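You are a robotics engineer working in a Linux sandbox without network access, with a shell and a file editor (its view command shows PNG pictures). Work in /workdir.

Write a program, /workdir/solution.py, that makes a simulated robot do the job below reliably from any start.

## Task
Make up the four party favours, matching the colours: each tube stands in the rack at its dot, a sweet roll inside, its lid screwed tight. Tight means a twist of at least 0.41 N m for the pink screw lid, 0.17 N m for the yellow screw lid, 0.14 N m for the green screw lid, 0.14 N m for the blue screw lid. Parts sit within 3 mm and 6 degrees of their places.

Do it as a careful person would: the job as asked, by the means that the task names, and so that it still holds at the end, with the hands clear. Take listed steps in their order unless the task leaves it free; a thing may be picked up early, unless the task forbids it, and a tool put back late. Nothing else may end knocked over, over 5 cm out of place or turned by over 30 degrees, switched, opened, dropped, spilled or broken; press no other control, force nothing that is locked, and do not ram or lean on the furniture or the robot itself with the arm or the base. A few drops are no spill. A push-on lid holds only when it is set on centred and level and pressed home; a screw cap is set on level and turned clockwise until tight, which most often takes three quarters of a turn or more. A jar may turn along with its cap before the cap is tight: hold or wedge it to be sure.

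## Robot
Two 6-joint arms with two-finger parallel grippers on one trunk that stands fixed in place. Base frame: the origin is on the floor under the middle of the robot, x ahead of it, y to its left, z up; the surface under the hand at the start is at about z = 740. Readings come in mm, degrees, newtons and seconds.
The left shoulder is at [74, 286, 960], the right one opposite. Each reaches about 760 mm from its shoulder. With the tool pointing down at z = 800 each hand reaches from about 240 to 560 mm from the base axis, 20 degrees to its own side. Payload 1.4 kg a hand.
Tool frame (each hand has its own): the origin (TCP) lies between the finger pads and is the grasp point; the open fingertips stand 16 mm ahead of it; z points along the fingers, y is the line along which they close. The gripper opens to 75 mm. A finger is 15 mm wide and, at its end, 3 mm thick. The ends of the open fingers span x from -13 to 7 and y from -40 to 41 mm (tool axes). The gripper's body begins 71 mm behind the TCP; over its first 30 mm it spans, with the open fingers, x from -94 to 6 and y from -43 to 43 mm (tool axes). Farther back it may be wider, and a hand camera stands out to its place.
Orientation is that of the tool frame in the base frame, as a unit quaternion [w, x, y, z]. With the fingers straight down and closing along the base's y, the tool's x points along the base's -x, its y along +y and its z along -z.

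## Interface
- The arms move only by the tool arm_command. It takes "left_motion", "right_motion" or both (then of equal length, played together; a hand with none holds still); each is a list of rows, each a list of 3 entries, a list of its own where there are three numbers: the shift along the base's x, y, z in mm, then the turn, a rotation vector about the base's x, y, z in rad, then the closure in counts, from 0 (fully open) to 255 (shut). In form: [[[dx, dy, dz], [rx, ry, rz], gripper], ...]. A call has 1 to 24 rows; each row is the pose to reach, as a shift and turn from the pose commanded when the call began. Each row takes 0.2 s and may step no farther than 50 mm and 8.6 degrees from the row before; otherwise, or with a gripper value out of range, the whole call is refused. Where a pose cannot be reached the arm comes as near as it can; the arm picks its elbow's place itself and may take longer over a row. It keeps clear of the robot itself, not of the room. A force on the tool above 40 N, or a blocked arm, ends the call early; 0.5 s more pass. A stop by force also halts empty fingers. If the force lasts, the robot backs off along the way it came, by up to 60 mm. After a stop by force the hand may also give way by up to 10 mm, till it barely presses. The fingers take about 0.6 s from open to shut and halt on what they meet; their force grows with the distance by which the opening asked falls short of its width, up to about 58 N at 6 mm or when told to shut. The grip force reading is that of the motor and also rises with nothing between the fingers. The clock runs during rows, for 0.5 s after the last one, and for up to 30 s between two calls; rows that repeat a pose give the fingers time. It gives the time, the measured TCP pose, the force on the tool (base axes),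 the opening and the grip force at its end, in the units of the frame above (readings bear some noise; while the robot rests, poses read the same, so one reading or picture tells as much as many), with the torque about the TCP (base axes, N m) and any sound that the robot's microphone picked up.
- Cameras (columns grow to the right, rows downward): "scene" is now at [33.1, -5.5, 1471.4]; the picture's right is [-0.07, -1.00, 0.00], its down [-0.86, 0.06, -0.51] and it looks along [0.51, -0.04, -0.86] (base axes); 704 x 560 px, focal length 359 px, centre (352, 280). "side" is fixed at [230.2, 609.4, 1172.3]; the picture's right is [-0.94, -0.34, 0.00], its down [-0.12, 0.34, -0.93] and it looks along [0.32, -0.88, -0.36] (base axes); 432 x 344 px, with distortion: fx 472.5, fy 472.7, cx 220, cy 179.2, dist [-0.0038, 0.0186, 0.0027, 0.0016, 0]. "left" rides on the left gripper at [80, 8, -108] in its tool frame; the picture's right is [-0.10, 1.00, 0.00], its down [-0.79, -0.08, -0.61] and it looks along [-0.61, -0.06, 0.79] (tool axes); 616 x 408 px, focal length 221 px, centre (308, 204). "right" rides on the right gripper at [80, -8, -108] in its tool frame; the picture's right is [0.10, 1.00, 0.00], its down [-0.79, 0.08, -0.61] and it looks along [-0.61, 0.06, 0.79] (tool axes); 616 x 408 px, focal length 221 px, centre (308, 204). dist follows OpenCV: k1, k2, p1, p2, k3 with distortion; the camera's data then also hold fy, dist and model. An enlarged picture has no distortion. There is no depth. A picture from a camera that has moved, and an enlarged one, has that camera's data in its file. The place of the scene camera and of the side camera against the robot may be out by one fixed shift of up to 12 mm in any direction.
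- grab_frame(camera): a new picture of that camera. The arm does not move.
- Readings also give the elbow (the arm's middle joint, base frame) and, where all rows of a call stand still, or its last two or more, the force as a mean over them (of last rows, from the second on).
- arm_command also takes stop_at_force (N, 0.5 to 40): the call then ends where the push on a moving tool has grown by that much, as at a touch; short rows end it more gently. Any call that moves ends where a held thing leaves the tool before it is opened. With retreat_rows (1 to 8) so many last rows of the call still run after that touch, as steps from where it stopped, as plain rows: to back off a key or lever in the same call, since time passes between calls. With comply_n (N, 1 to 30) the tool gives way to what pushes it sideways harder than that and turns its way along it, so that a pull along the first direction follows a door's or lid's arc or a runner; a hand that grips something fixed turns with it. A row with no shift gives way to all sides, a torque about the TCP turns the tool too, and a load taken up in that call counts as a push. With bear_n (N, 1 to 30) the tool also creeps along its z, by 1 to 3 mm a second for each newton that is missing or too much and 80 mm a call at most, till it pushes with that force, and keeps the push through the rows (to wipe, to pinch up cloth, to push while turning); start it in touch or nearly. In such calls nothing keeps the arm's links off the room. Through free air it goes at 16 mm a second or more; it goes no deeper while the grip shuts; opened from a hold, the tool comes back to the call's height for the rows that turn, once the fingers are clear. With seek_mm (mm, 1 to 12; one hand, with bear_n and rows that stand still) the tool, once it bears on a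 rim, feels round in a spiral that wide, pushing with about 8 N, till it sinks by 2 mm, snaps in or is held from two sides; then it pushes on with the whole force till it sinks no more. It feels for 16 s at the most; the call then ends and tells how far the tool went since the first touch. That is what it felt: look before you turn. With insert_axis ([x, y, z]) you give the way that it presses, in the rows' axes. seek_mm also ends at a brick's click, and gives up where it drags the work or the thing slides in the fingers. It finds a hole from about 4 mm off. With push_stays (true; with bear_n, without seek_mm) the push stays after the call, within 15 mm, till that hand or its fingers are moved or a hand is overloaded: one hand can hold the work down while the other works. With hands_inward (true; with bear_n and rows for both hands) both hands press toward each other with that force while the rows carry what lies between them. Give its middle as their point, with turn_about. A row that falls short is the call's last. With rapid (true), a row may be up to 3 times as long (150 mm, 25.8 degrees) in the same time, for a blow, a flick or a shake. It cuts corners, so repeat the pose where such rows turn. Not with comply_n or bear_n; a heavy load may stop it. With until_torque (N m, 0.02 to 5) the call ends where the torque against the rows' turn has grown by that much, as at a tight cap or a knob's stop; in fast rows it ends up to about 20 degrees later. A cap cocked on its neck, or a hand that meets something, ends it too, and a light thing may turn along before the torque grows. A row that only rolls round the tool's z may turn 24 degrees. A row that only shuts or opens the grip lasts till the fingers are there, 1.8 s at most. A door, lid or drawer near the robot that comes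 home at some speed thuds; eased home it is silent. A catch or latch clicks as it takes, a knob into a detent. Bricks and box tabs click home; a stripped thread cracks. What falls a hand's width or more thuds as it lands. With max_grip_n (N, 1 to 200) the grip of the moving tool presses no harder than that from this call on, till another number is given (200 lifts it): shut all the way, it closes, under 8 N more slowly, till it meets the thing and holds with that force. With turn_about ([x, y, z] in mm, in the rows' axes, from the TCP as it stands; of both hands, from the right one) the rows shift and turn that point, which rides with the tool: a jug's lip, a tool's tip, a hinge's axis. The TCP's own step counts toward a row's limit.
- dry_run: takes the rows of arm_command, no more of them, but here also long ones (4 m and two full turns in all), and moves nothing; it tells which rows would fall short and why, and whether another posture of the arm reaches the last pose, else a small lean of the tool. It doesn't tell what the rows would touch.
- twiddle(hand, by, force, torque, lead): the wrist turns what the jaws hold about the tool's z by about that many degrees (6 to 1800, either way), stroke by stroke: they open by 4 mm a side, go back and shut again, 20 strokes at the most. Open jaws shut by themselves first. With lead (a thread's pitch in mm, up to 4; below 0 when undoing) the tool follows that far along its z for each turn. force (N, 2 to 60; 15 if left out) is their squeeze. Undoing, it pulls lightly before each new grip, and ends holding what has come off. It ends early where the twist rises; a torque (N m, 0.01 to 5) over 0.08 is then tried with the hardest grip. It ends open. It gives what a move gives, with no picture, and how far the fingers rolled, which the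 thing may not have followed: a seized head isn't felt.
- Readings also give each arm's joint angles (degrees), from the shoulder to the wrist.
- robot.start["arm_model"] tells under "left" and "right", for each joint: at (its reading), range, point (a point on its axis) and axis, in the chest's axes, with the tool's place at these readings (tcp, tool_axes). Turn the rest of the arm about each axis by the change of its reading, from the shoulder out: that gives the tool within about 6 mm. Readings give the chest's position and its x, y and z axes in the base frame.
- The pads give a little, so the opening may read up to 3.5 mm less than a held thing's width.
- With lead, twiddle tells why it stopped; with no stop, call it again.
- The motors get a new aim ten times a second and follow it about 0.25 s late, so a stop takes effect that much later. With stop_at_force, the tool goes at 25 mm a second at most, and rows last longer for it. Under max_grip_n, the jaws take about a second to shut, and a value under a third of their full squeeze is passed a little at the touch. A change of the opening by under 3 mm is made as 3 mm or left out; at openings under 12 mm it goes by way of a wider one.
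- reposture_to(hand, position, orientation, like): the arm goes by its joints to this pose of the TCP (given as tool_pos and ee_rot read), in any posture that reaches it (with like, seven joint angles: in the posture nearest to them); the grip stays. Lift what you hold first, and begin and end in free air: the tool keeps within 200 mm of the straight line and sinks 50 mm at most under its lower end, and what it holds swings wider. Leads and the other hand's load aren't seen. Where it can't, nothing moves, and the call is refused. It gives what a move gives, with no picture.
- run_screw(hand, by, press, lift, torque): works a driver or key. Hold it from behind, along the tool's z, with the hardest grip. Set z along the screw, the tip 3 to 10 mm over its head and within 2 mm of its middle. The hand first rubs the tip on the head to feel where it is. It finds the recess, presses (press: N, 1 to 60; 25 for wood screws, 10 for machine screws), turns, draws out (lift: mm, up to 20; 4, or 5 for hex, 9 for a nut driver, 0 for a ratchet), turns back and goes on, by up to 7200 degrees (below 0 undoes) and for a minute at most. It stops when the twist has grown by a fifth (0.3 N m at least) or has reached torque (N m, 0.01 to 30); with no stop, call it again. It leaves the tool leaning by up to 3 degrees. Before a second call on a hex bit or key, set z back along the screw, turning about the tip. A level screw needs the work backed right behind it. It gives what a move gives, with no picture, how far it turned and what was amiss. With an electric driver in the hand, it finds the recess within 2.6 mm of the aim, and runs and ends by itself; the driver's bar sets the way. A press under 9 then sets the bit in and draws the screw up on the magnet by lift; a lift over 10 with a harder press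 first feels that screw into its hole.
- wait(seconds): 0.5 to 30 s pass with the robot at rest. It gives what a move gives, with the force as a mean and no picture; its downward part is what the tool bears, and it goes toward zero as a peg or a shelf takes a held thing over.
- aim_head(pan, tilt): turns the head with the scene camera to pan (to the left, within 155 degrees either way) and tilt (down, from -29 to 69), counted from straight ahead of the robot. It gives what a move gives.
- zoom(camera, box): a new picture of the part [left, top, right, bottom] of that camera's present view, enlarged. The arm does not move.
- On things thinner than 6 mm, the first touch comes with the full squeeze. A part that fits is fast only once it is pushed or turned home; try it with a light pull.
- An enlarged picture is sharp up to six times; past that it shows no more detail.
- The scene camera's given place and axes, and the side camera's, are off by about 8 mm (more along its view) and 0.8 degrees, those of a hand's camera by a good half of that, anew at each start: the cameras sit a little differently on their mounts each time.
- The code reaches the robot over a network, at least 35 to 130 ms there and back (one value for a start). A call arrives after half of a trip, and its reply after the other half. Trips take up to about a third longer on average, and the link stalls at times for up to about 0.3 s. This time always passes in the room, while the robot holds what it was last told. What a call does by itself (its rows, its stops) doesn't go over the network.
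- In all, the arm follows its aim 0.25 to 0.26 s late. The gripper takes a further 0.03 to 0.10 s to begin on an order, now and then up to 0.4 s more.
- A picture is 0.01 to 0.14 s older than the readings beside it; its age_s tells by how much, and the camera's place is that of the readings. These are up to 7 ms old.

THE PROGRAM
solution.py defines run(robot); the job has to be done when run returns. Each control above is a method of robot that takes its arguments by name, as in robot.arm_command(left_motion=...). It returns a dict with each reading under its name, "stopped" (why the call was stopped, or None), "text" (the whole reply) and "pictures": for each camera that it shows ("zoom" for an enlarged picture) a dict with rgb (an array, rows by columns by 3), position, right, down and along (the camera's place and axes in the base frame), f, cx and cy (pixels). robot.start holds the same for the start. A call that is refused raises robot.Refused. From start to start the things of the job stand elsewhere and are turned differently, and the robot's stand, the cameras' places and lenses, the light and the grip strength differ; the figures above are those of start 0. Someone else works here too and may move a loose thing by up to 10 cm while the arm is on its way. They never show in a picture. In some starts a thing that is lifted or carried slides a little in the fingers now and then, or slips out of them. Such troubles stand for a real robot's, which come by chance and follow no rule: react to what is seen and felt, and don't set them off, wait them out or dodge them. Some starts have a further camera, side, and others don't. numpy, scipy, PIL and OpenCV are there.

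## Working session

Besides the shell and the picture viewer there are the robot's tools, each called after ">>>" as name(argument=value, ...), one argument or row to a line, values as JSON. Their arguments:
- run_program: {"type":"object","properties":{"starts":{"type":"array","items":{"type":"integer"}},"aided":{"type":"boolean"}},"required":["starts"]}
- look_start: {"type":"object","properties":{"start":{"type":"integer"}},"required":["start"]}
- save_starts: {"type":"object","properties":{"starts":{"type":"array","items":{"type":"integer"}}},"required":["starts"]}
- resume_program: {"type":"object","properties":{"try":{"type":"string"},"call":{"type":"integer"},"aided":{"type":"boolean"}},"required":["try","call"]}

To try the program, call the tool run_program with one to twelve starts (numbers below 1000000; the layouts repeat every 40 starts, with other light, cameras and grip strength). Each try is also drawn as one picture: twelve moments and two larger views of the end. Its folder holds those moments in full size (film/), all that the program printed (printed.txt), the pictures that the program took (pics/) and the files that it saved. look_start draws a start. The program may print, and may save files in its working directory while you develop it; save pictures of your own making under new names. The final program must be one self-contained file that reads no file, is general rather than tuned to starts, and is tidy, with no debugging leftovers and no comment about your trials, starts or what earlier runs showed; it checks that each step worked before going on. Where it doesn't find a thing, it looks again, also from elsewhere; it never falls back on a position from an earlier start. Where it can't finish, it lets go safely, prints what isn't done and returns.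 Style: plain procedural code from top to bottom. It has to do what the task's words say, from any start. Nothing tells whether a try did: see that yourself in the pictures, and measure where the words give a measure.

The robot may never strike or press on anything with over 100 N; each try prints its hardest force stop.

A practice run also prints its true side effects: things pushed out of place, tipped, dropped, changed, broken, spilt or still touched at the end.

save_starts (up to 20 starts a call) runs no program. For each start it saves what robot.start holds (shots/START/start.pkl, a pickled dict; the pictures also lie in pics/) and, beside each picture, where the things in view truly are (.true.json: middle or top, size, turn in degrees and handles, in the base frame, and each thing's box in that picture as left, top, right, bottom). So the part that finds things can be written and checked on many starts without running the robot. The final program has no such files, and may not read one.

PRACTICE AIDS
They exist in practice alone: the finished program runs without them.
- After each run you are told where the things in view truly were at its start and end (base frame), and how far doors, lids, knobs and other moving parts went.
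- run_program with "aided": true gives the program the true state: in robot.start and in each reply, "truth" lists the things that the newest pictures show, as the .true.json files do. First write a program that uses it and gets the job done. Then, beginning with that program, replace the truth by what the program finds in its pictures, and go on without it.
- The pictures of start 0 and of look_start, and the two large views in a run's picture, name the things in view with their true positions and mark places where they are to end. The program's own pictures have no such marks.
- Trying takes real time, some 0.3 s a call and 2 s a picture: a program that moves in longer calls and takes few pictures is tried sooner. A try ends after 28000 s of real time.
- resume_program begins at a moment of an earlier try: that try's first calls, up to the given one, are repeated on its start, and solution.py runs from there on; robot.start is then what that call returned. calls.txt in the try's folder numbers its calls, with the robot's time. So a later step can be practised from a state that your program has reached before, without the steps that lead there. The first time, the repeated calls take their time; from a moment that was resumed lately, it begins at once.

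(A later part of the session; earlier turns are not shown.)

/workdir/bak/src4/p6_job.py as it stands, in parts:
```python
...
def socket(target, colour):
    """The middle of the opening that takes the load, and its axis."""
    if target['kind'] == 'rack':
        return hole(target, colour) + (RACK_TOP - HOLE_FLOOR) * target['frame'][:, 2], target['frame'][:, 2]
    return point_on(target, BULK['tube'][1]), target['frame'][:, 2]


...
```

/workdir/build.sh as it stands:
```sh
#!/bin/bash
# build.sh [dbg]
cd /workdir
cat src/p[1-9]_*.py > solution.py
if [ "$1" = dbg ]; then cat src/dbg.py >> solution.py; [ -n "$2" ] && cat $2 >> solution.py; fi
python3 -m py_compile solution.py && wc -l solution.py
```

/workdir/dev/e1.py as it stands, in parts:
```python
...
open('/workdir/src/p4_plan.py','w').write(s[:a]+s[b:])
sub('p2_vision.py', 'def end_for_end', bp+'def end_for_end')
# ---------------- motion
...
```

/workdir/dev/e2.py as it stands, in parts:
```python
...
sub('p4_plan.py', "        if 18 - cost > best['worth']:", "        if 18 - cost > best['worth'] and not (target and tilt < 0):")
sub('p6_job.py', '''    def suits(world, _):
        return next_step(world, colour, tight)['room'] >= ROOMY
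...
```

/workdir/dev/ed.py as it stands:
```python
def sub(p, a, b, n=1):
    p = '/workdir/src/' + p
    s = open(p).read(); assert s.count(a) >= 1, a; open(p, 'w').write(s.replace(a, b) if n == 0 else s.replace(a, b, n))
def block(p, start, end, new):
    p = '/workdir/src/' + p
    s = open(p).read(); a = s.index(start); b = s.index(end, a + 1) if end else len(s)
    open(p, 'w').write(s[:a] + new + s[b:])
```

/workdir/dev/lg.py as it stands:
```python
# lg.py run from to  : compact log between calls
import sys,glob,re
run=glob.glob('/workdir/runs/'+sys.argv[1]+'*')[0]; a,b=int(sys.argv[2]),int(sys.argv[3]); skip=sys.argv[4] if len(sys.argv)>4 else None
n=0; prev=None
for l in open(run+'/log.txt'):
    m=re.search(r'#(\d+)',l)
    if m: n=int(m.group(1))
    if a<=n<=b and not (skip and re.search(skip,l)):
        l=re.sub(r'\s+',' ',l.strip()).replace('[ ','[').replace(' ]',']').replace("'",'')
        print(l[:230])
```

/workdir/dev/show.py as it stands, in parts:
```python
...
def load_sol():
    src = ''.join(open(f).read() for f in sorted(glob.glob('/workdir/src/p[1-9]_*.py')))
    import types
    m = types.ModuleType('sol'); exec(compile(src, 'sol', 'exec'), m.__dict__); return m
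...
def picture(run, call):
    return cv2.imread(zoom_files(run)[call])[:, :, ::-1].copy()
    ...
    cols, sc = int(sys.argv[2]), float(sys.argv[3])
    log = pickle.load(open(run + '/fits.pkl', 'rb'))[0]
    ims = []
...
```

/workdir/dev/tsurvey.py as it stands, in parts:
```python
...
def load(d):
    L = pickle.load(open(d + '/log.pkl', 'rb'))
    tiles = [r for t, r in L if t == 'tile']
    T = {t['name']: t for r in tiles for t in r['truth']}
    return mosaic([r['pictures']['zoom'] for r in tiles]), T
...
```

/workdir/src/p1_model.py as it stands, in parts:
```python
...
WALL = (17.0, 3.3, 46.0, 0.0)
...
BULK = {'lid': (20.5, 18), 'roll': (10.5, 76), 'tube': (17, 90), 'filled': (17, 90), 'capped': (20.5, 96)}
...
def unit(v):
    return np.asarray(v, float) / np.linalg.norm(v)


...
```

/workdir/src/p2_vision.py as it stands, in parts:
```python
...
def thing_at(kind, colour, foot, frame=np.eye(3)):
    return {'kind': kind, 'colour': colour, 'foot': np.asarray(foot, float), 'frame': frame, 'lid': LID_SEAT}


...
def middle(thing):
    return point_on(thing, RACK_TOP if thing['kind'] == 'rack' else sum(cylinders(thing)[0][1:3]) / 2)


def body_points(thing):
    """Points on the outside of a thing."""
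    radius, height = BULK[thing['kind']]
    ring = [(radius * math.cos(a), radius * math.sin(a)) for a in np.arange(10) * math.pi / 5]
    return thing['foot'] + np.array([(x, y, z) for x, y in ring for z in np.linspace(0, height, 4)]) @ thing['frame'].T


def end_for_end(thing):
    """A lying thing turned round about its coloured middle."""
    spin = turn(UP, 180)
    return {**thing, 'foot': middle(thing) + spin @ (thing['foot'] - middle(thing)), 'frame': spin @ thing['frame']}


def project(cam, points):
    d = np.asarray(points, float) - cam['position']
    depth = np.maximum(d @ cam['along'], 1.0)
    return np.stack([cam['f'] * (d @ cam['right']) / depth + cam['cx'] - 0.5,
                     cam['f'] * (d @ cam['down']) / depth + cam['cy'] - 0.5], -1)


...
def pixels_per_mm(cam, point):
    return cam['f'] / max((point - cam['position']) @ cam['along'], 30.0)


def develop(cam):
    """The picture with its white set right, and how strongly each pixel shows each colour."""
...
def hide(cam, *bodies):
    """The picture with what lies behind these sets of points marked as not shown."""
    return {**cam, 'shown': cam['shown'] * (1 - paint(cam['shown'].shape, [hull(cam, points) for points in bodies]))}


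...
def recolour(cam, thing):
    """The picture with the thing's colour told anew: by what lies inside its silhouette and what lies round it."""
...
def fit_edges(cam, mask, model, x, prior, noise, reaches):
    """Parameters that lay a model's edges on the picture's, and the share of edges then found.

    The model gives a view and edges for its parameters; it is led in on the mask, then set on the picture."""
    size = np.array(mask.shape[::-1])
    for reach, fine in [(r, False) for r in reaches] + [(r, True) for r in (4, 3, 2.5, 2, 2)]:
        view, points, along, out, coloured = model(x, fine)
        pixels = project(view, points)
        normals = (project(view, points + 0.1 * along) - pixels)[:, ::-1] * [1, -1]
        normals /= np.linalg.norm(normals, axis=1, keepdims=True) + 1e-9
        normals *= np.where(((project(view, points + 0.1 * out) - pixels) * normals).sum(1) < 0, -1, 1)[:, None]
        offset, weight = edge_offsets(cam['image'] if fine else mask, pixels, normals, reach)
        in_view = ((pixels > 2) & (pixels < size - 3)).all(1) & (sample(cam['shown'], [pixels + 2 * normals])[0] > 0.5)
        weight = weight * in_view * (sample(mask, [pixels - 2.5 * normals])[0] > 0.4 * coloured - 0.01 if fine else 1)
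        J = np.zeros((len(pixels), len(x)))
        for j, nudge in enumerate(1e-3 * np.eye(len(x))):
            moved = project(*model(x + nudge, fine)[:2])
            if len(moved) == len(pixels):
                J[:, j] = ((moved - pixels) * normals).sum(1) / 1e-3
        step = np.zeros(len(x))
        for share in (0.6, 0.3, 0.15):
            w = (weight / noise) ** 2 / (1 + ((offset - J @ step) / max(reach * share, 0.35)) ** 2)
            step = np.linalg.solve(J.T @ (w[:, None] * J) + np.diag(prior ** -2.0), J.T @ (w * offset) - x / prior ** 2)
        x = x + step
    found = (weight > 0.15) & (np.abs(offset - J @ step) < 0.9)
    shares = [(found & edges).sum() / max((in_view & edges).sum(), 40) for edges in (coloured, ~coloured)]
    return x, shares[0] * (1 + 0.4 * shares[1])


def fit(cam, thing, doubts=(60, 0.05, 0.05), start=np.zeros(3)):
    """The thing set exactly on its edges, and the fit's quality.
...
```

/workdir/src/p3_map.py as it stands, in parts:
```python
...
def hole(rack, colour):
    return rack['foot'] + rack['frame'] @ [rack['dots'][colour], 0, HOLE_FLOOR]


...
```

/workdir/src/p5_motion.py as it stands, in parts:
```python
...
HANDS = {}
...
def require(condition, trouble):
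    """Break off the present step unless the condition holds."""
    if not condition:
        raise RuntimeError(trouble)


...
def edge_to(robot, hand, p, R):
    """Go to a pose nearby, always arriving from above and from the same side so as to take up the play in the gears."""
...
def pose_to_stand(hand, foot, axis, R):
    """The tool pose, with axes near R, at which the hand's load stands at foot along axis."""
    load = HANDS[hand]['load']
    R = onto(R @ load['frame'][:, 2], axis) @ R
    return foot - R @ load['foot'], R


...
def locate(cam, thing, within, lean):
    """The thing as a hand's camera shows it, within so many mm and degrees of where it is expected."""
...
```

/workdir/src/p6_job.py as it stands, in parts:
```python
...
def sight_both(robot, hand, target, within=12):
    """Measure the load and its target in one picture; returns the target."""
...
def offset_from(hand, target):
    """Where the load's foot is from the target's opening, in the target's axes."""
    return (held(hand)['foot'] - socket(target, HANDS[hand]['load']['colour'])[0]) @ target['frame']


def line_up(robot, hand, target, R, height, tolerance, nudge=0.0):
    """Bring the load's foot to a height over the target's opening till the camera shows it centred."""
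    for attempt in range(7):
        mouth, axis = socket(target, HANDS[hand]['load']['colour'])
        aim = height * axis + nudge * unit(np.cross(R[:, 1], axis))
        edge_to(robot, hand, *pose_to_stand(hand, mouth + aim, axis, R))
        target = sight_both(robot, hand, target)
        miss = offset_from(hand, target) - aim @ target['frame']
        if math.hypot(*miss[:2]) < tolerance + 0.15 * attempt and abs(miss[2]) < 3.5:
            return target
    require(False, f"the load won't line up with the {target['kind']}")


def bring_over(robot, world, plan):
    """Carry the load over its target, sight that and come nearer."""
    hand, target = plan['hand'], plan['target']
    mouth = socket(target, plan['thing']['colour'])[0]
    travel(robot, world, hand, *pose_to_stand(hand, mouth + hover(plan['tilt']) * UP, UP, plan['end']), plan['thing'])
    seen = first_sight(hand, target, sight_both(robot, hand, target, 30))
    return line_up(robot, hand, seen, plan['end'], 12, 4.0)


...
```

```bash
cd /workdir/dev; cat bench.py | head -60; python3 lg.py 025_start53 522 536 | cut -c1-200; python3 lg.py 025_start53 569 580 | cut -c1-200
```

```text
import pickle,sys,numpy as np,cv2,collections
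from show import S
from multiprocessing import Pool
np.set_printoptions(precision=1,suppress=True,linewidth=200)
B=pickle.load(open('/workdir/dev/bench.pkl','rb'))
H0={'lid':9,'roll':38,'rack':17}
NAMES={'screw lid':'lid','sweet roll':'roll','banded tube':'tube'}
def camera(e):
    cam={**e['cam']}; rgb=cv2.imread(e['file'])[:,:,::-1].copy()
    k=min(1,4.5/max(S.pixels_per_mm(cam,S.middle(d['seen'])) for d in e['things'].values()))
    if k<0.9:
        rgb=cv2.resize(rgb,None,fx=k,fy=k,interpolation=cv2.INTER_AREA); cam.update(f=cam['f']*k,cx=cam['cx']*k,cy=cam['cy']*k)
    return S.develop({**cam,'rgb':rgb})
def expected(d):
    t=d['true']; s=d['seen']; k=s['kind']; F=s['frame']
    if t['tilt']==0 or d['q']<0.6: F=S.onto(F[:,2],S.UP)@F
    return {**s,'frame':F,'foot':np.array(t['centre'])-H0.get(k,45)*F[:,2]}
def is_load(e,d): return np.linalg.norm(S.point_on(d['seen'],S.GRIP.get(d['seen']['kind'],(999,))[0])-e["p"]-8*e["R"][:,2])<22 and d['true']['centre'][2]>{'lid':752,'roll':781}.get(d['seen']['kind'],788)
def others(e,colour,kinds):
    out=[]
    for n,t in e['truth'].items():
        c,_,k=n.partition(' ')
        if k in NAMES and t['tilt']<10 and not (c==colour and (NAMES[k] in kinds or 'capped' in kinds or 'filled' in kinds)): out.append(S.thing_at(NAMES[k],c,np.array(t['centre'])-H0.get(NAMES[k],45)*S.UP))
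    return out
def one(i):
    e=B[i]; rng=np.random.default_rng(i); cam=camera(e); out={}
    ds=sorted(e['things'].values(),key=lambda d:not is_load(e,d)); colour=ds[0]['seen']['colour']
    for d in ds:
        k=d['seen']['kind']; load=is_load(e,d)
        if d['true']['tilt']>15: continue
        tr=expected(d); wide=not load and S.pixels_per_mm(cam,S.middle(tr))<2.4; s=4 if wide else 1.5
        ex={**tr,'foot':tr['foot']+rng.normal(0,1,3)*[s,s,1.5]}; c=cam
        if not load:
            eye=cam['position']; c=S.hide(cam,*[S.body_points(o) for o in others(e,colour,e['things']) if (k=='rack' or np.linalg.norm(S.middle(o)-eye)<np.linalg.norm(S.middle(tr)-eye)) and (S.middle(o)-eye)@cam['along']>50])
        try: seen=S.locate(c,ex,40 if wide else 12,4 if load else 1)
        except RuntimeError: seen=None
        if load and seen: cam=S.hide(cam,S.body_points(seen))
        out[k]=dict(load=load,seen=seen,q=S.locate.q,last=S.locate.last,oldq=d['q'],err=None if seen is None else S.point_on(seen,H0.get(k,45))-d['true']['centre'],true=d['true'],tr=tr)
    return i,out
def report(res):
    g=collections.defaultdict(list)
    for i,out in res:
        for k,o in out.items(): g[k,o['load']].append((i,o))
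    for key,L in sorted(g.items()):
        bad=[(B[i]['run'],B[i]['call'],'%.2f'%o['q'],None if o['seen'] is None else int(np.linalg.norm(o['err']))) for i,o in L if o['seen'] is None or np.linalg.norm(o['err'])>(25 if B[i]['run']=='41' else 8)]
        print(key,len(L),'q pct',np.percentile([o['q'] for _,o in L],[2,10,50])*100,'old',np.percentile([o['oldq'] for _,o in L],[2,10,50])*100,'bad',len(bad),*['%s#%d:%s:%s'%b for b in bad[:9]])
    for load,target in(('lid','filled'),('roll','tube'),('capped','rack')):
        E=[]
        for i,out in res:
            if load in out and target in out and out[load]['seen'] and out[target]['seen'] and out[load]['load']:
                a,b=out[load],out[target]; e=B[i]
                if b['true']['tilt'] or a['true']['tilt']>3 or (load=='capped' and a['true']['centre'][2]<820): continue
                A,T=a['seen'],b['seen']; U=S.onto(T['frame'][:,2],S.UP); tl=S.angle_between(e['R'][:,2],-S.UP)
                if target=='rack':
                    h=S.hole(T,A['colour']); x=T['dots'][A['colour']]; y=np.radians(b['true']['yaw']); ax=np.array([np.cos(y),np.sin(y),0]); ax*=np.sign(ax@T['frame'][:,0])
                    d=U@(S.point_on(A,45)-h)-(np.array(a['true']['centre'])-(np.array(b['true']['centre'])+x*ax-9*S.UP))
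                else: d=U@(S.point_on(A,H0[load])-S.point_on(T,45))-(np.array(a['true']['centre'])-b['true']['centre'])
                v=S.unit((A['foot']-e['cam']['position'])*[1,1,0]); w=np.cross(S.UP,v); rel=U@A['frame'][:,2]
                E.append([d@v,d@w,d[2],np.degrees(rel@v),np.degrees(rel@w),tl,int(e['run']),e['call']])
        E=np.array(E).reshape(-1,8)
#522 787.1 l n7 [399. 76.9 937.2] err [-1.1 2.8 -0.5] 0.2 j6 -6 F [-0.5 0.4 -1.1] Tz -0.03 -0.01 gap 20.0 11.2
#523 789.7 l n10 [382.5 232.7 937.2] err [-1.5 -2.2 -0.5] 0.4 j6 -3 F [2. -0.7 -0.1] Tz 0.03 -0.03 gap 20.0 11.7
fit #524 green roll q0.84 [382.4 233. 859.6] moved [0.1 -0.1 -0.3] lean [-0.1 -0.3] lid [458, -15, 749] y-176 t0 | roll [394, 227, 898] y-152 t0 | tube [396, 233, 785] y138 t0
fit #524 green tube q0.88 [383.4 238.5 739.5] moved [-0.3 3.4 -0.5] lean [-0.1 -0.1] lid [458, -15, 749] y-176 t0 | roll [394, 227, 898] y-152 t0 | tube [396, 233, 785] y138 t0
both: [-0.7 -5.3 30.1]
learn l green tube [-0.3 3.4 -0.5] -> [-0.4 3.1 -0.5] [-0.1 -0.1]
> line_up
#525 791.0 l n3 [383.7 243.4 928.] err [-0.4 0.4 0.8] 0.3 j6 -4 F [2.2 -1. 0.8] Tz -0.01 -0.01 gap 20.0 11.0
#526 792.8 l n6 [383.9 239.8 920.2] err [0.8 1.7 1.1] 0.4 j6 -4 F [0.3 0.7 1.] Tz -0.03 0.02 gap 20.0 11.1
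fit #527 green roll q0.78 [383.8 239.5 842.6] moved [0. 0. 0.] lean [-0. 0.1] lid [458, -15, 749] y-176 t0 | roll [397, 236, 881] y-152 t0 | tube [396, 233, 785] y138 t0
fit #527 green tube q0.89 [382. 236.1 739.8] moved [-1.2 -2. 0.3] lean [-0. 0.] lid [458, -15, 749] y-176 t0 | roll [397, 236, 881] y-152 t0 | tube [396, 233, 785] y138 t0
both: [1.8 3.3 12.8]
> line_up
#528 794.9 l n6 [383.7 234.6 912.6] err [1.6 -1.6 0.7] 0.3 j6 -3 F [1. 0.8 0.7] Tz -0.02 0.02 gap 20.0 11.2
fit #529 green roll q0.76 [383.6 234.4 835.3] moved [-0.1 0. 0.3] lean [-0.2 0.2] lid [458, -15, 749] y-176 t0 | roll [396, 231, 873] y-152 t0 | tube [396, 233, 785] y138 t0
fit #529 green tube q0.94 [382. 236.1 740.1] moved [-0.1 -0. 0.3] lean [-0.1 0.] lid [458, -15, 749] y-176 t0 | roll [396, 231, 873] y-152 t0 | tube [396, 233, 785] y138 t0
both: [1.8 -1.7 5.1]
#530 797.0 l n6 [380.5 236.8 912.8] err [-1.6 0.7 0.8] 0.2 j6 -3 F [0.7 -0.5 0.7] Tz -0.01 0.0 gap 20.0 11.1
fit #531 green roll q0.79 [380.4 236.5 835.5] moved [-0. 0. 0.1] lean [-0.3 0.2] lid [458, -15, 749] y-176 t0 | roll [393, 233, 873] y-152 t0 | tube [396, 233, 785] y138 t0
fit #531 green tube q0.94 [381.9 236.4 740.4] moved [-0.1 0.3 0.3] lean [-0.1 -0.] lid [458, -15, 749] y-176 t0 | roll [393, 233, 873] y-152 t0 | tube [396, 233, 785] y138 t0
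both: [-1.3 0.2 5.1]
> sink
#532 799.3 l n7 [379.7 236.7 898.1] err [-0.8 -0.1 -1.6] 0.1 j6 -3 F [-3.3 0.4 0.9] Tz -0.01 0.0 gap 20.0 11.3
fit #533 green roll q0.80 [374.4 237.2 821.] moved [-2.2 0.3 0.1] lean [4.3 -0.5] lid [458, -15, 749] y-176 t0 | roll [390, 233, 859] y-150 t4 | tube [393, 233, 786] y138 t4
TROUBLE #533 the green tube isnt where it was
fit #533 green tube q0.38 [379. 237.3 739.5] moved [-3. 0.9 -0.9] lean [-0.2 -0.1] lid [458, -15, 749] y-176 t0 | roll [390, 233, 859] y-150 t4 | tube [393, 233, 786] y138 t4
sunk 8 CAUGHT
#534 801.1 l n5 [380.8 236.4 916.5] err [1.2 -0.3 -1.] 0.0 j6 -3 F [0.4 0.2 -2.3] Tz -0.02 -0.02 gap 20.0 11.0
fit #535 green roll q0.78 [375.6 236.9 839.6] moved [-0.1 0. 0.2] lean [4.2 -0.4] lid [458, -15, 749] y-176 t0 | roll [391, 233, 877] y-150 t4 | tube [396, 232, 785] y138 t1
fit #535 green tube q0.86 [382.4 236.6 741.2] moved [0.7 0.1 0.8] lean [0.1 -0.2] lid [458, -15, 749] y-176 t0 | roll [391, 233, 877] y-150 t4 | tube [396, 232, 785] y138 t1
both: [-7. 0.6 8.4]
> line_up
#536 802.4 l n2 [383.2 240.3 921.8] err [-1. -0.5 1.1] 0.5 j6 -4 F [2.8 -0.7 -0.6] Tz 0.0 -0.05 gap 20.0 11.2
#569 845.3 l n6 [377.5 235.8 857.4] err [-0.2 -0.9 -0.7] 0.4 j6 -3 F [-0.3 0.5 0.6] Tz -0.01 -0.01 gap 40.0 34.6
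fit #570 green lid q0.79 [381.2 234.9 834.1] moved [-0.1 0. 0.] lean [-0.3 -0.] lid [394, 232, 843] y-152 t0 | roll [395, 232, 782] y-150 t0 | tube [396, 233, 785] y138 t0
fit #570 green filled q0.97 [382.2 235.8 740.2] moved [-0. 0.5 -0.1] lean [-0.4 0.2] lid [394, 232, 843] y-152 t0 | roll [395, 232, 782] y-150 t0 | tube [396, 233, 785] y138 t0
both: [-0.3 -1.2 3.9]
#571 847.4 l n6 [378.8 237.6 858.8] err [1.1 0.4 0.9] 0.5 j6 -4 F [1.7 -0.4 0.4] Tz 0.0 -0.02 gap 40.0 34.5
fit #572 green lid q0.77 [382.6 236.4 835.6] moved [-0. -0. 0.] lean [-0.5 0.5] lid [396, 234, 844] y-152 t1 | roll [395, 232, 782] y-150 t0 | tube [396, 233, 785] y138 t0
fit #572 green filled q0.97 [382.1 235.8 740.4] moved [-0.2 -0. 0.2] lean [-0.4 0.2] lid [396, 234, 844] y-152 t1 | roll [395, 232, 782] y-150 t0 | tube [396, 233, 785] y138 t0
both: [1.3 0.3 5.3]
#573 849.5 l n6 [377.6 236.8 858.] err [0. -0.3 -0.1] 0.1 j6 -3 F [-0.4 0.4 0.5] Tz -0.01 0.01 gap 40.0 34.5
fit #574 green lid q0.80 [381.3 235.8 834.7] moved [-0. 0. -0.] lean [-0.4 0.1] lid [395, 233, 843] y-152 t0 | roll [395, 232, 782] y-150 t0 | tube [396, 233, 785] y138 t0
fit #574 green filled q1.00 [382.1 235.8 740.4] moved [0. -0. 0.1] lean [-0.4 0.1] lid [395, 233, 843] y-152 t0 | roll [395, 232, 782] y-150 t0 | tube [396, 233, 785] y138 t0
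both: [-0. -0.2 4.3]
> sink
#575 851.6 l n6 [386. 234.8 850.8] err [8.3 -2. 4.2] 2.2 j6 -3 F [-0.4 0.4 5.5] Tz 0.0 -0.03 gap 40.0 34.4
fit #576 green lid q0.77 [390.7 233.6 827.7] moved [0.1 -0. -0.1] lean [-2.8 0.6] lid [404, 231, 837] y-152 t3 | roll [400, 231, 783] y-150 t7 | tube [401, 231, 786] y138 t7
TROUBLE #576 the green filled isnt where it was
fit #576 green filled q0.33 [386.3 234.2 742.5] moved [4.4 -1. 2.1] lean [-0.2 0.8] lid [404, 231, 837] y-152 t3 | roll [400, 231, 783] y-150 t7 | tube [401, 231, 786] y138 t7
sunk 7 CAUGHT
#577 853.5 l n4 [377.5 237.6 858.6] err [-8.5 2.8 -5.] 2.2 j6 -3 F [-0.4 0.7 -1.3] Tz -0.01 0.0 gap 40.0 34.3
fit #578 green lid q0.76 [381.3 236.6 835.4] moved [-0.1 0. 0.1] lean [-0.6 0.1] lid [394, 233, 844] y-152 t1 | roll [395, 232, 782] y-150 t0 | tube [396, 233, 785] y138 t0
fit #578 green filled q0.99 [382.7 237.1 740.5] moved [0.7 1.3 0.1] lean [-0.4 0.2] lid [394, 233, 844] y-152 t1 | roll [395, 232, 782] y-150 t0 | tube [396, 233, 785] y138 t0
both: [-0.7 -0.8 4.9]
> line_up
#579 855.6 l n6 [378.2 238.3 859.] err [-1.1 0. 0.7] 0.3 j6 -4 F [-0.4 0. 0.3] Tz -0.02 -0.04 gap 40.0 34.0
fit #580 green lid q0.74 [382. 237.3 835.8] moved [0. 0. 0.] lean [-0.5 0.1] lid [395, 235, 844] y-152 t0 | roll [395, 232, 782] y-150 t0 | tube [396, 233, 785] y138 t0
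fit #580 green filled q0.97 [382. 235.9 740.3] moved [-0.7 -1.2 -0.2] lean [-0.4 0.2] lid [395, 235, 844] y-152 t0 | roll [395, 232, 782] y-150 t0 | tube [396, 233, 785] y138 t0
both: [0.7 1.2 5.4]
```

```bash
cd /workdir/dev; python3 lg.py 025_start55 268 296 '^#2[89]' | cut -c1-260; grep -h "TROUBLE" ../runs/025*/log.txt | sed 's/#[0-9]*//; s/pink\|yellow\|green\|blue//' | sort | uniq -c
```

```text
fit #268 yellow tube q1.13 [375.2 -74. 740.2] moved [-0.2 0.2 -0.] lean [0.2 -0.] lid [536, -69, 749] y171 t0 | roll [359, -74, 810] y101 t1 | tube [358, -74, 785] y-120 t0
both: [0.8 -0.1 -56.4]
> let_go
#269 420.1 r n2 [374.6 -74.8 849.7] err [-0.6 -0.3 -0.3] 0.2 j6 3 F [0.9 0.5 0.4] Tz 0.06 0.01 gap 35.0 0.0
#270 421.8 r n5 [374.8 -75. 888.7] err [0.2 -0.2 -1.] 0.2 j6 3 F [-0.1 -0.4 -1.3] Tz 0.01 0.01 gap 35.0 0.0
#271 423.4 r n5 [374.7 -74.7 928.7] err [-0.1 0.3 -0.1] 0.2 j6 3 F [2.1 1.1 -0.1] Tz 0.05 0.03 gap 35.0 0.1
#272 427.4 r n17 [271.6 -440.2 1021.3] err [1.1 -0.4 0.4] 0.8 j6 -31 F [1.2 0.5 -0.1] Tz -0.03 0.01 gap 35.0 0.0
SURVEY #274 rack [649.9 -50.1] p:rac[645 -148]1.00 y:lid[557 -68]0.90,fil[375 -74]0.40 g:lid[362 -175]0.89,rol[495 -231]0.89,tub[387 16]0.74 b:lid[461 -31]0.91,rol[505 -299]0.88,tub[519 70]0.77
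true yellow lid [536, -69, 749] y171 t0 | roll [358, -74, 782] y101 t0 | tube [358, -74, 785] y-120 t0
STEP yellow right room 23 lid -> filled [375.1 -74.5 820.] tilt 20
> approach
#275 431.8 r n2 [270.4 -439.8 1022.6] err [-1.1 0.5 1.4] 0.4 j6 -31 F [1.2 -0.1 0.7] Tz -0.03 0.02 gap 57.0 0.2
#276 436.8 r n22 [555.6 -70. 805.4] err [0.6 -0.5 -0.4] 0.4 j6 3 F [-3. -1.5 0.5] Tz 0.02 0.01 gap 57.0 0.1
TROUBLE #277 the yellow lid isnt where it was
fit #277 yellow lid q0.00 [557.5 -68.5 740.] moved [0. 0. 0.] lean [-0. -0.] lid [549, 4, 749] y171 t0 | roll [358, -74, 782] y101 t0 | tube [358, -74, 785] y-120 t0
the yellow lid isnt where it was; looking again
#278 438.6 r n5 [554.1 -69. 843.1] err [-1.5 1.1 -2.3] 0.3 j6 4 F [0. 0.9 -0.7] Tz 0.02 0.01 gap 57.0 0.0
#279 443.7 r n22 [272. -440.2 1022.9] err [1.5 -0.4 2.] 0.7 j6 -31 F [0.5 1.9 -1.2] Tz -0.03 0.0 gap 57.0 0.1
SURVEY #287 rack [649.8 -50.1] p:rac[645 -148]1.00 y:lid[569 5]0.86,fil[375 -74]0.43 g:lid[362 -175]0.92,rol[495 -231]0.90,tub[387 16]0.74 b:lid[461 -31]0.92,rol[505 -299]0.88,tub[519 70]0.79
true pink lid [622, -151, 832] y-28 t0 | roll [622, -149, 790] y13 t0 | tube [622, -151, 793] y-95 t0
true yellow lid [549, 4, 749] y171 t0 | roll [358, -74, 782] y101 t0 | tube [358, -74, 785] y-120 t0
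true green lid [343, -172, 749] y12 t0 | roll [472, -228, 778] y-75 t0 | tube [371, 16, 785] y15 t0
true blue lid [443, -32, 749] y-120 t0 | roll [481, -294, 778] y-39 t0 | tube [502, 68, 785] y-119 t0
STEP yellow right room 15 lid -> filled [375.3 -74.4 820.] tilt 45
> approach
#288 454.2 r n2 [272.1 -440.2 1023.1] err [0.1 -0. 0.2] 0.1 j6 -31 F [1.4 -0.5 -1.5] Tz -0.03 0.0 gap 57.0 0.2
#289 459.4 r n23 [565. -59.4 822.9] err [-1.4 -0.6 -0.2] 0.7 j6 -13 F [-3.9 -2.5 0.9] Tz 0.04 0.03 gap 57.0 0.2
#290 460.8 r n4 [565.4 1.5 805.7] err [-0.3 -0.2 0.8] 0.4 j6 -11 F [-2.1 -2.2 1.4] Tz -0.02 0.0 gap 57.0 0.0
fit #291 yellow lid q0.90 [567.7 5.2 740.7] moved [-1.8 -0.8 0.7] lean [-0.6 -0.3] lid [549, 4, 749] y171 t0 | roll [358, -74, 782] y101 t0 | tube [358, -74, 785] y-120 t0
learn r yellow lid [-1.8 -0.8 0.7] -> [-1.6 -0.7 0.5] [-0.6 -0.3]
#292 462.0 r n2 [563.7 1.4 784.2] err [-0.2 0.4 0.6] 0.3 j6 -11 F [-2.4 -1.1 0.6] Tz -0.03 0.0 gap 57.0 0.0
> close_in
fit #293 yellow lid q0.86 [567. 5.3 740.2] moved [-0.9 -0. -0.3] lean [-0.7 -0.6] lid [549, 4, 749] y171 t0 | roll [358, -74, 782] y101 t0 | tube [358, -74, 785] y-120 t0
#294 463.9 r n2 [563.2 1. 760.1] err [0.2 0.1 -0.2] 0.3 j6 -11 F [-0.2 -0.1 1.8] Tz -0.02 0.0 gap 57.0 0.0 {stop_at_force: 20}
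#295 465.7 r n3 [563.8 1. 759.4] err [0.6 -0.1 -0.7] 0.4 j6 -11 F [-1. -0.7 0.] Tz -0.02 0.01 gap 40.0 40.3 {max_grip_n: 42}
> lift
#296 467.1 r n4 [563.9 0.6 779.6] err [0.1 -0.4 -1.8] 0.2 j6 -11 F [0.9 0.3 -1.5] Tz -0.02 -0.01 gap 40.0 40.9
      3 TROUBLE  it slipped out of the fingers
      2 TROUBLE  the  filled isn't where it was
      1 TROUBLE  the  lid isn't where it was
      1 TROUBLE  the  tube isn't where it was
     11 TROUBLE  the brown rack isn't where it was
      2 TROUBLE  the load won't line up with the rack
```

```bash
cd /workdir/dev; export OMP_NUM_THREADS=1 OPENBLAS_NUM_THREADS=1; cat > t12.py <<'E'
import pickle,sys,glob,numpy as np,cv2,re,types
from show import picture
src=''.join(open(f).read() for f in sorted(glob.glob('/workdir/src/p[1-9]_*.py')))
src=src.replace("    return x, shares[0] * (1 + 0.4 * shares[1])","    DBG.append((pixels,found,in_view,weight))\n    return x, shares[0] * (1 + 0.4 * shares[1])")
S=types.ModuleType('s'); S.DBG=[]; exec(src,S.__dict__)
ims=[]
for a in sys.argv[1:]:
    r,c=a.split('#'); c=int(c); run=glob.glob('/workdir/runs/*start'+r)[-1]
    log=pickle.load(open(run+'/fits.pkl','rb'))[0]
    es=[e for e in log if e[0]==c]; load=es[0][3]; e=es[-1]; rack=e[2]
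    rgb=picture(run,c); cam=S.develop({**e[1],'rgb':rgb})
    cam=S.hide(cam,S.body_points(load))
    for col in S.COLOURS:
        t=e[5].get(col+' banded tube')
        if col!=load['colour'] and t and abs(t['centre'][2]-793)<1: cam=S.hide(cam,S.body_points(S.thing_at('capped',col,S.hole(rack,col))))
    try: S.locate(cam,rack,12,.8)
    except RuntimeError: pass
    seen,q=S.fit(S.recolour(cam,S.locate.last),rack,(2.4,2.2,.8),S.middle(S.locate.last)-S.middle(rack))
    px,found,iv,w=S.DBG[-1]; print(a,'q %.2f %.2f'%(S.locate.q,q),found.sum(),iv.sum(),rgb.shape,'px/mm %.2f'%S.pixels_per_mm(cam,S.hole(rack,load['colour'])))
    im=cv2.resize(np.clip(rgb[:,:,::-1]*1.5,0,255).astype(np.uint8),None,fx=2,fy=2)
    for p,f,v in zip(px,found,iv):
        if v: cv2.circle(im,tuple(int(u) for u in (p+.5)*2),2,(0,255,0) if f else (0,0,255),-1)
    u=S.project(cam,S.hole(rack,load['colour']))*2; x0=int(np.clip(u[0]-300,0,im.shape[1]-600)); y0=int(np.clip(u[1]-150,0,im.shape[0]-450))
    ims.append(im[y0:y0+450,x0:x0+600])
while len(ims)%2: ims.append(ims[0]*0)
cv2.imwrite('m.png',np.vstack([np.hstack(ims[i:i+2]) for i in range(0,len(ims),2)]))
E
python3 t12.py 61#875 61#953 53#894 55#778
```

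```text
61#875 q 0.35 0.35 14 18 (408, 616, 3) px/mm 1.69
61#953 q 0.49 0.50 20 25 (408, 616, 3) px/mm 1.67
53#894 q 0.35 0.35 14 17 (408, 616, 3) px/mm 1.83
55#778 q 0.27 0.28 11 16 (408, 616, 3) px/mm 1.80
```

View /workdir/dev/m.png

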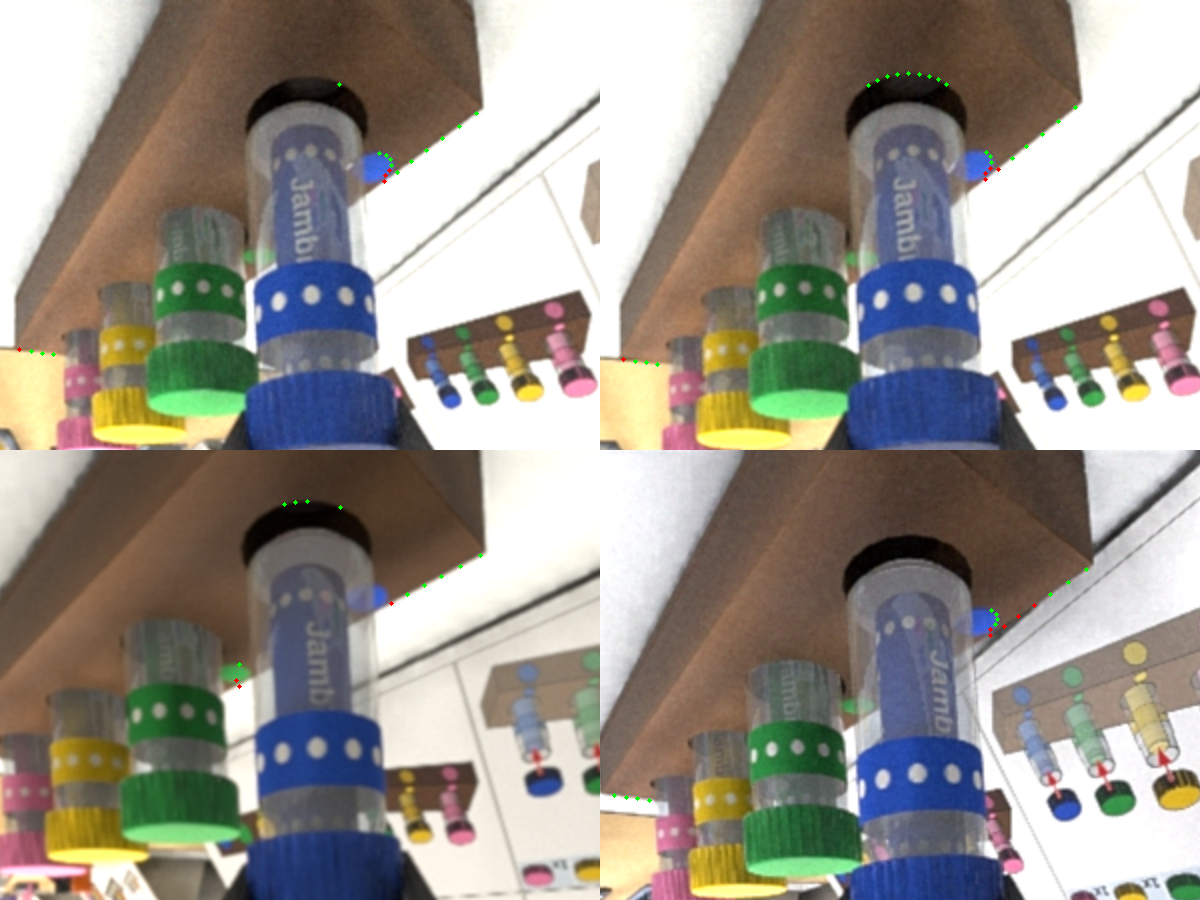

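```bash
cd /workdir/dev; export OMP_NUM_THREADS=1 OPENBLAS_NUM_THREADS=1; python3 - <<'E'
from ed import *
block('p2_vision.py','def body_points','def end_for_end','''def body_points(thing):
    """Points on the outside of a thing; a closed tube widens from its foot to its lid."""
    radius, height = BULK[thing['kind']]
    levels = np.linspace([WALL[0] if thing['kind'] == 'capped' else radius, 0], [radius, height], 4)
    points = [(r * math.cos(a), r * math.sin(a), z) for a in np.arange(10) * math.pi / 5 for r, z in levels]
    return thing['foot'] + np.array(points) @ thing['frame'].T


''')
block('p6_job.py','def line_up','def bring_over','''def line_up(robot, hand, target, R, height, tolerance, nudge=0.0):
    """Bring the load's foot to a height over the target's opening till the camera shows it centred.

    A miss is corrected only in part, as the arm tends to overshoot."""
    miss = np.zeros(3)
    for attempt in range(7):
        mouth, axis = socket(target, HANDS[hand]['load']['colour'])
        aim = height * axis + nudge * unit(np.cross(R[:, 1], axis))
        edge_to(robot, hand, *pose_to_stand(hand, mouth + aim + 0.3 * target['frame'] @ miss, axis, R))
        target = sight_both(robot, hand, target)
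        miss = offset_from(hand, target) - aim @ target['frame']
        if math.hypot(*miss[:2]) < tolerance + 0.15 * attempt and abs(miss[2]) < 3.5:
            return target
    require(False, f"the load won't line up with the {target['kind']}")


''')
E
python3 t12.py 61#875 61#953 53#894 55#778 61#873 61#955
```

```text
61#875 q 0.83 0.88 35 40 (408, 616, 3) px/mm 1.69
61#953 q 0.84 0.85 34 40 (408, 616, 3) px/mm 1.67
53#894 q 0.77 0.79 38 48 (408, 616, 3) px/mm 1.83
55#778 q 0.77 0.80 32 40 (408, 616, 3) px/mm 1.80
61#873 q 0.44 0.47 19 24 (408, 616, 3) px/mm 1.70
61#955 q 0.48 0.47 19 27 (408, 616, 3) px/mm 1.71
```

View /workdir/dev/m.png

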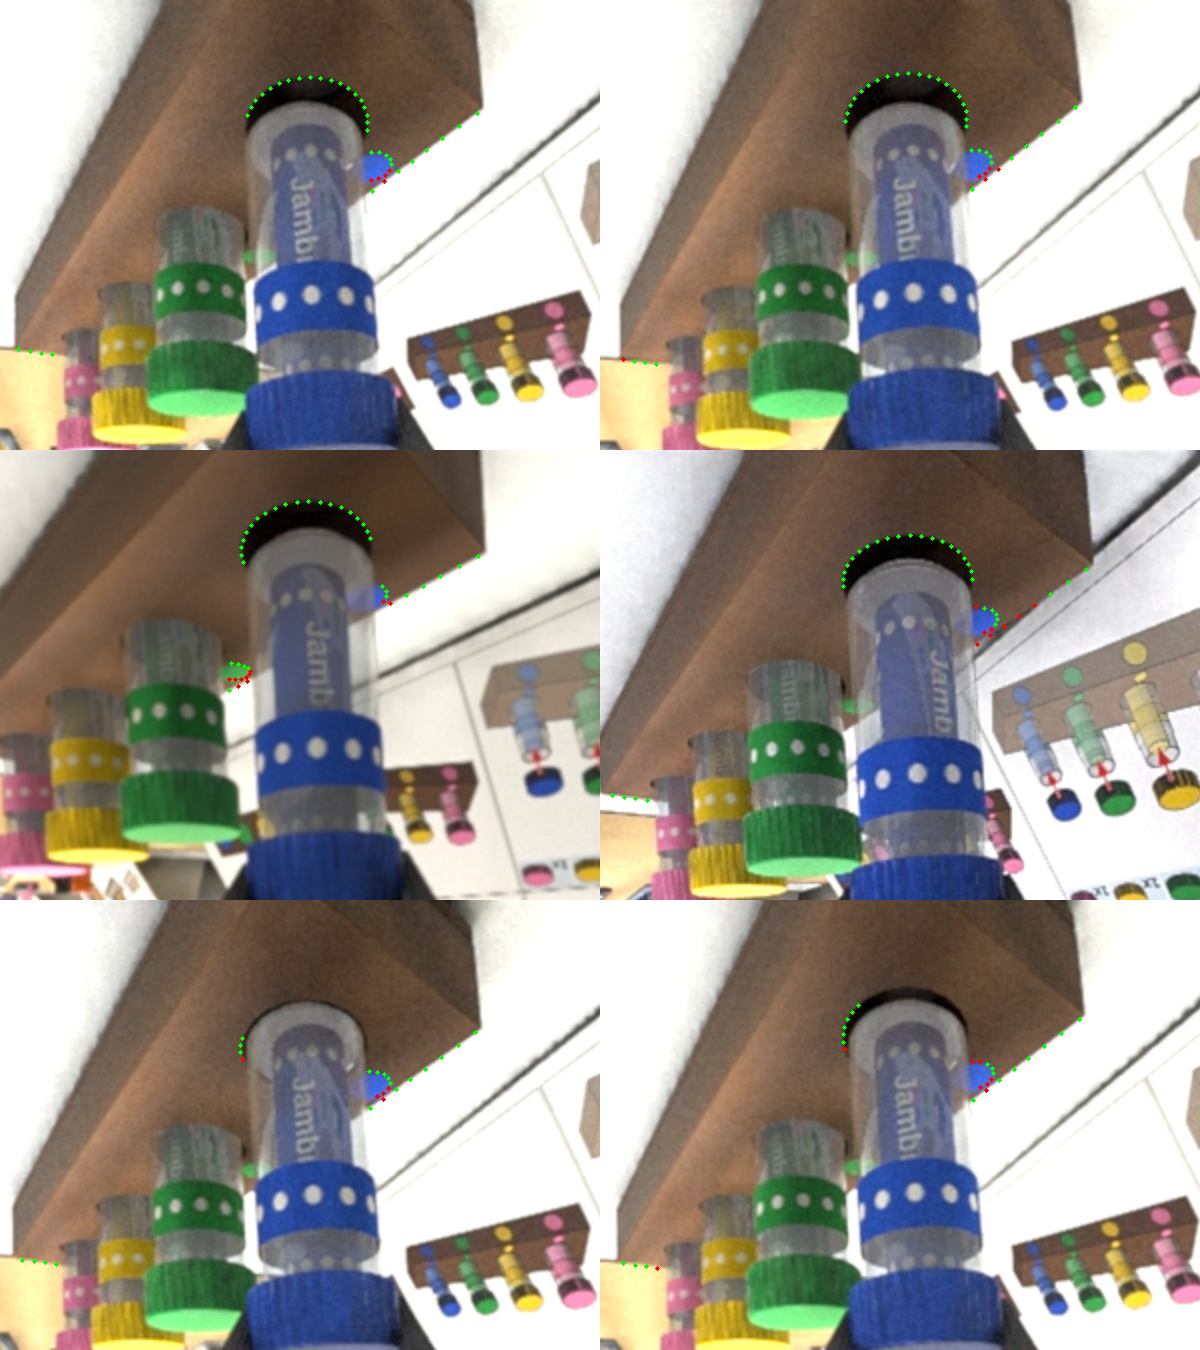

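```bash
cd /workdir; rm -rf runs/021_* ; ./build.sh dbg; cp -r src bak/src7; df -h . | tail -1
```

```text
1645 solution.py
/dev/vda        252G  4.1G   78G   5% /
```

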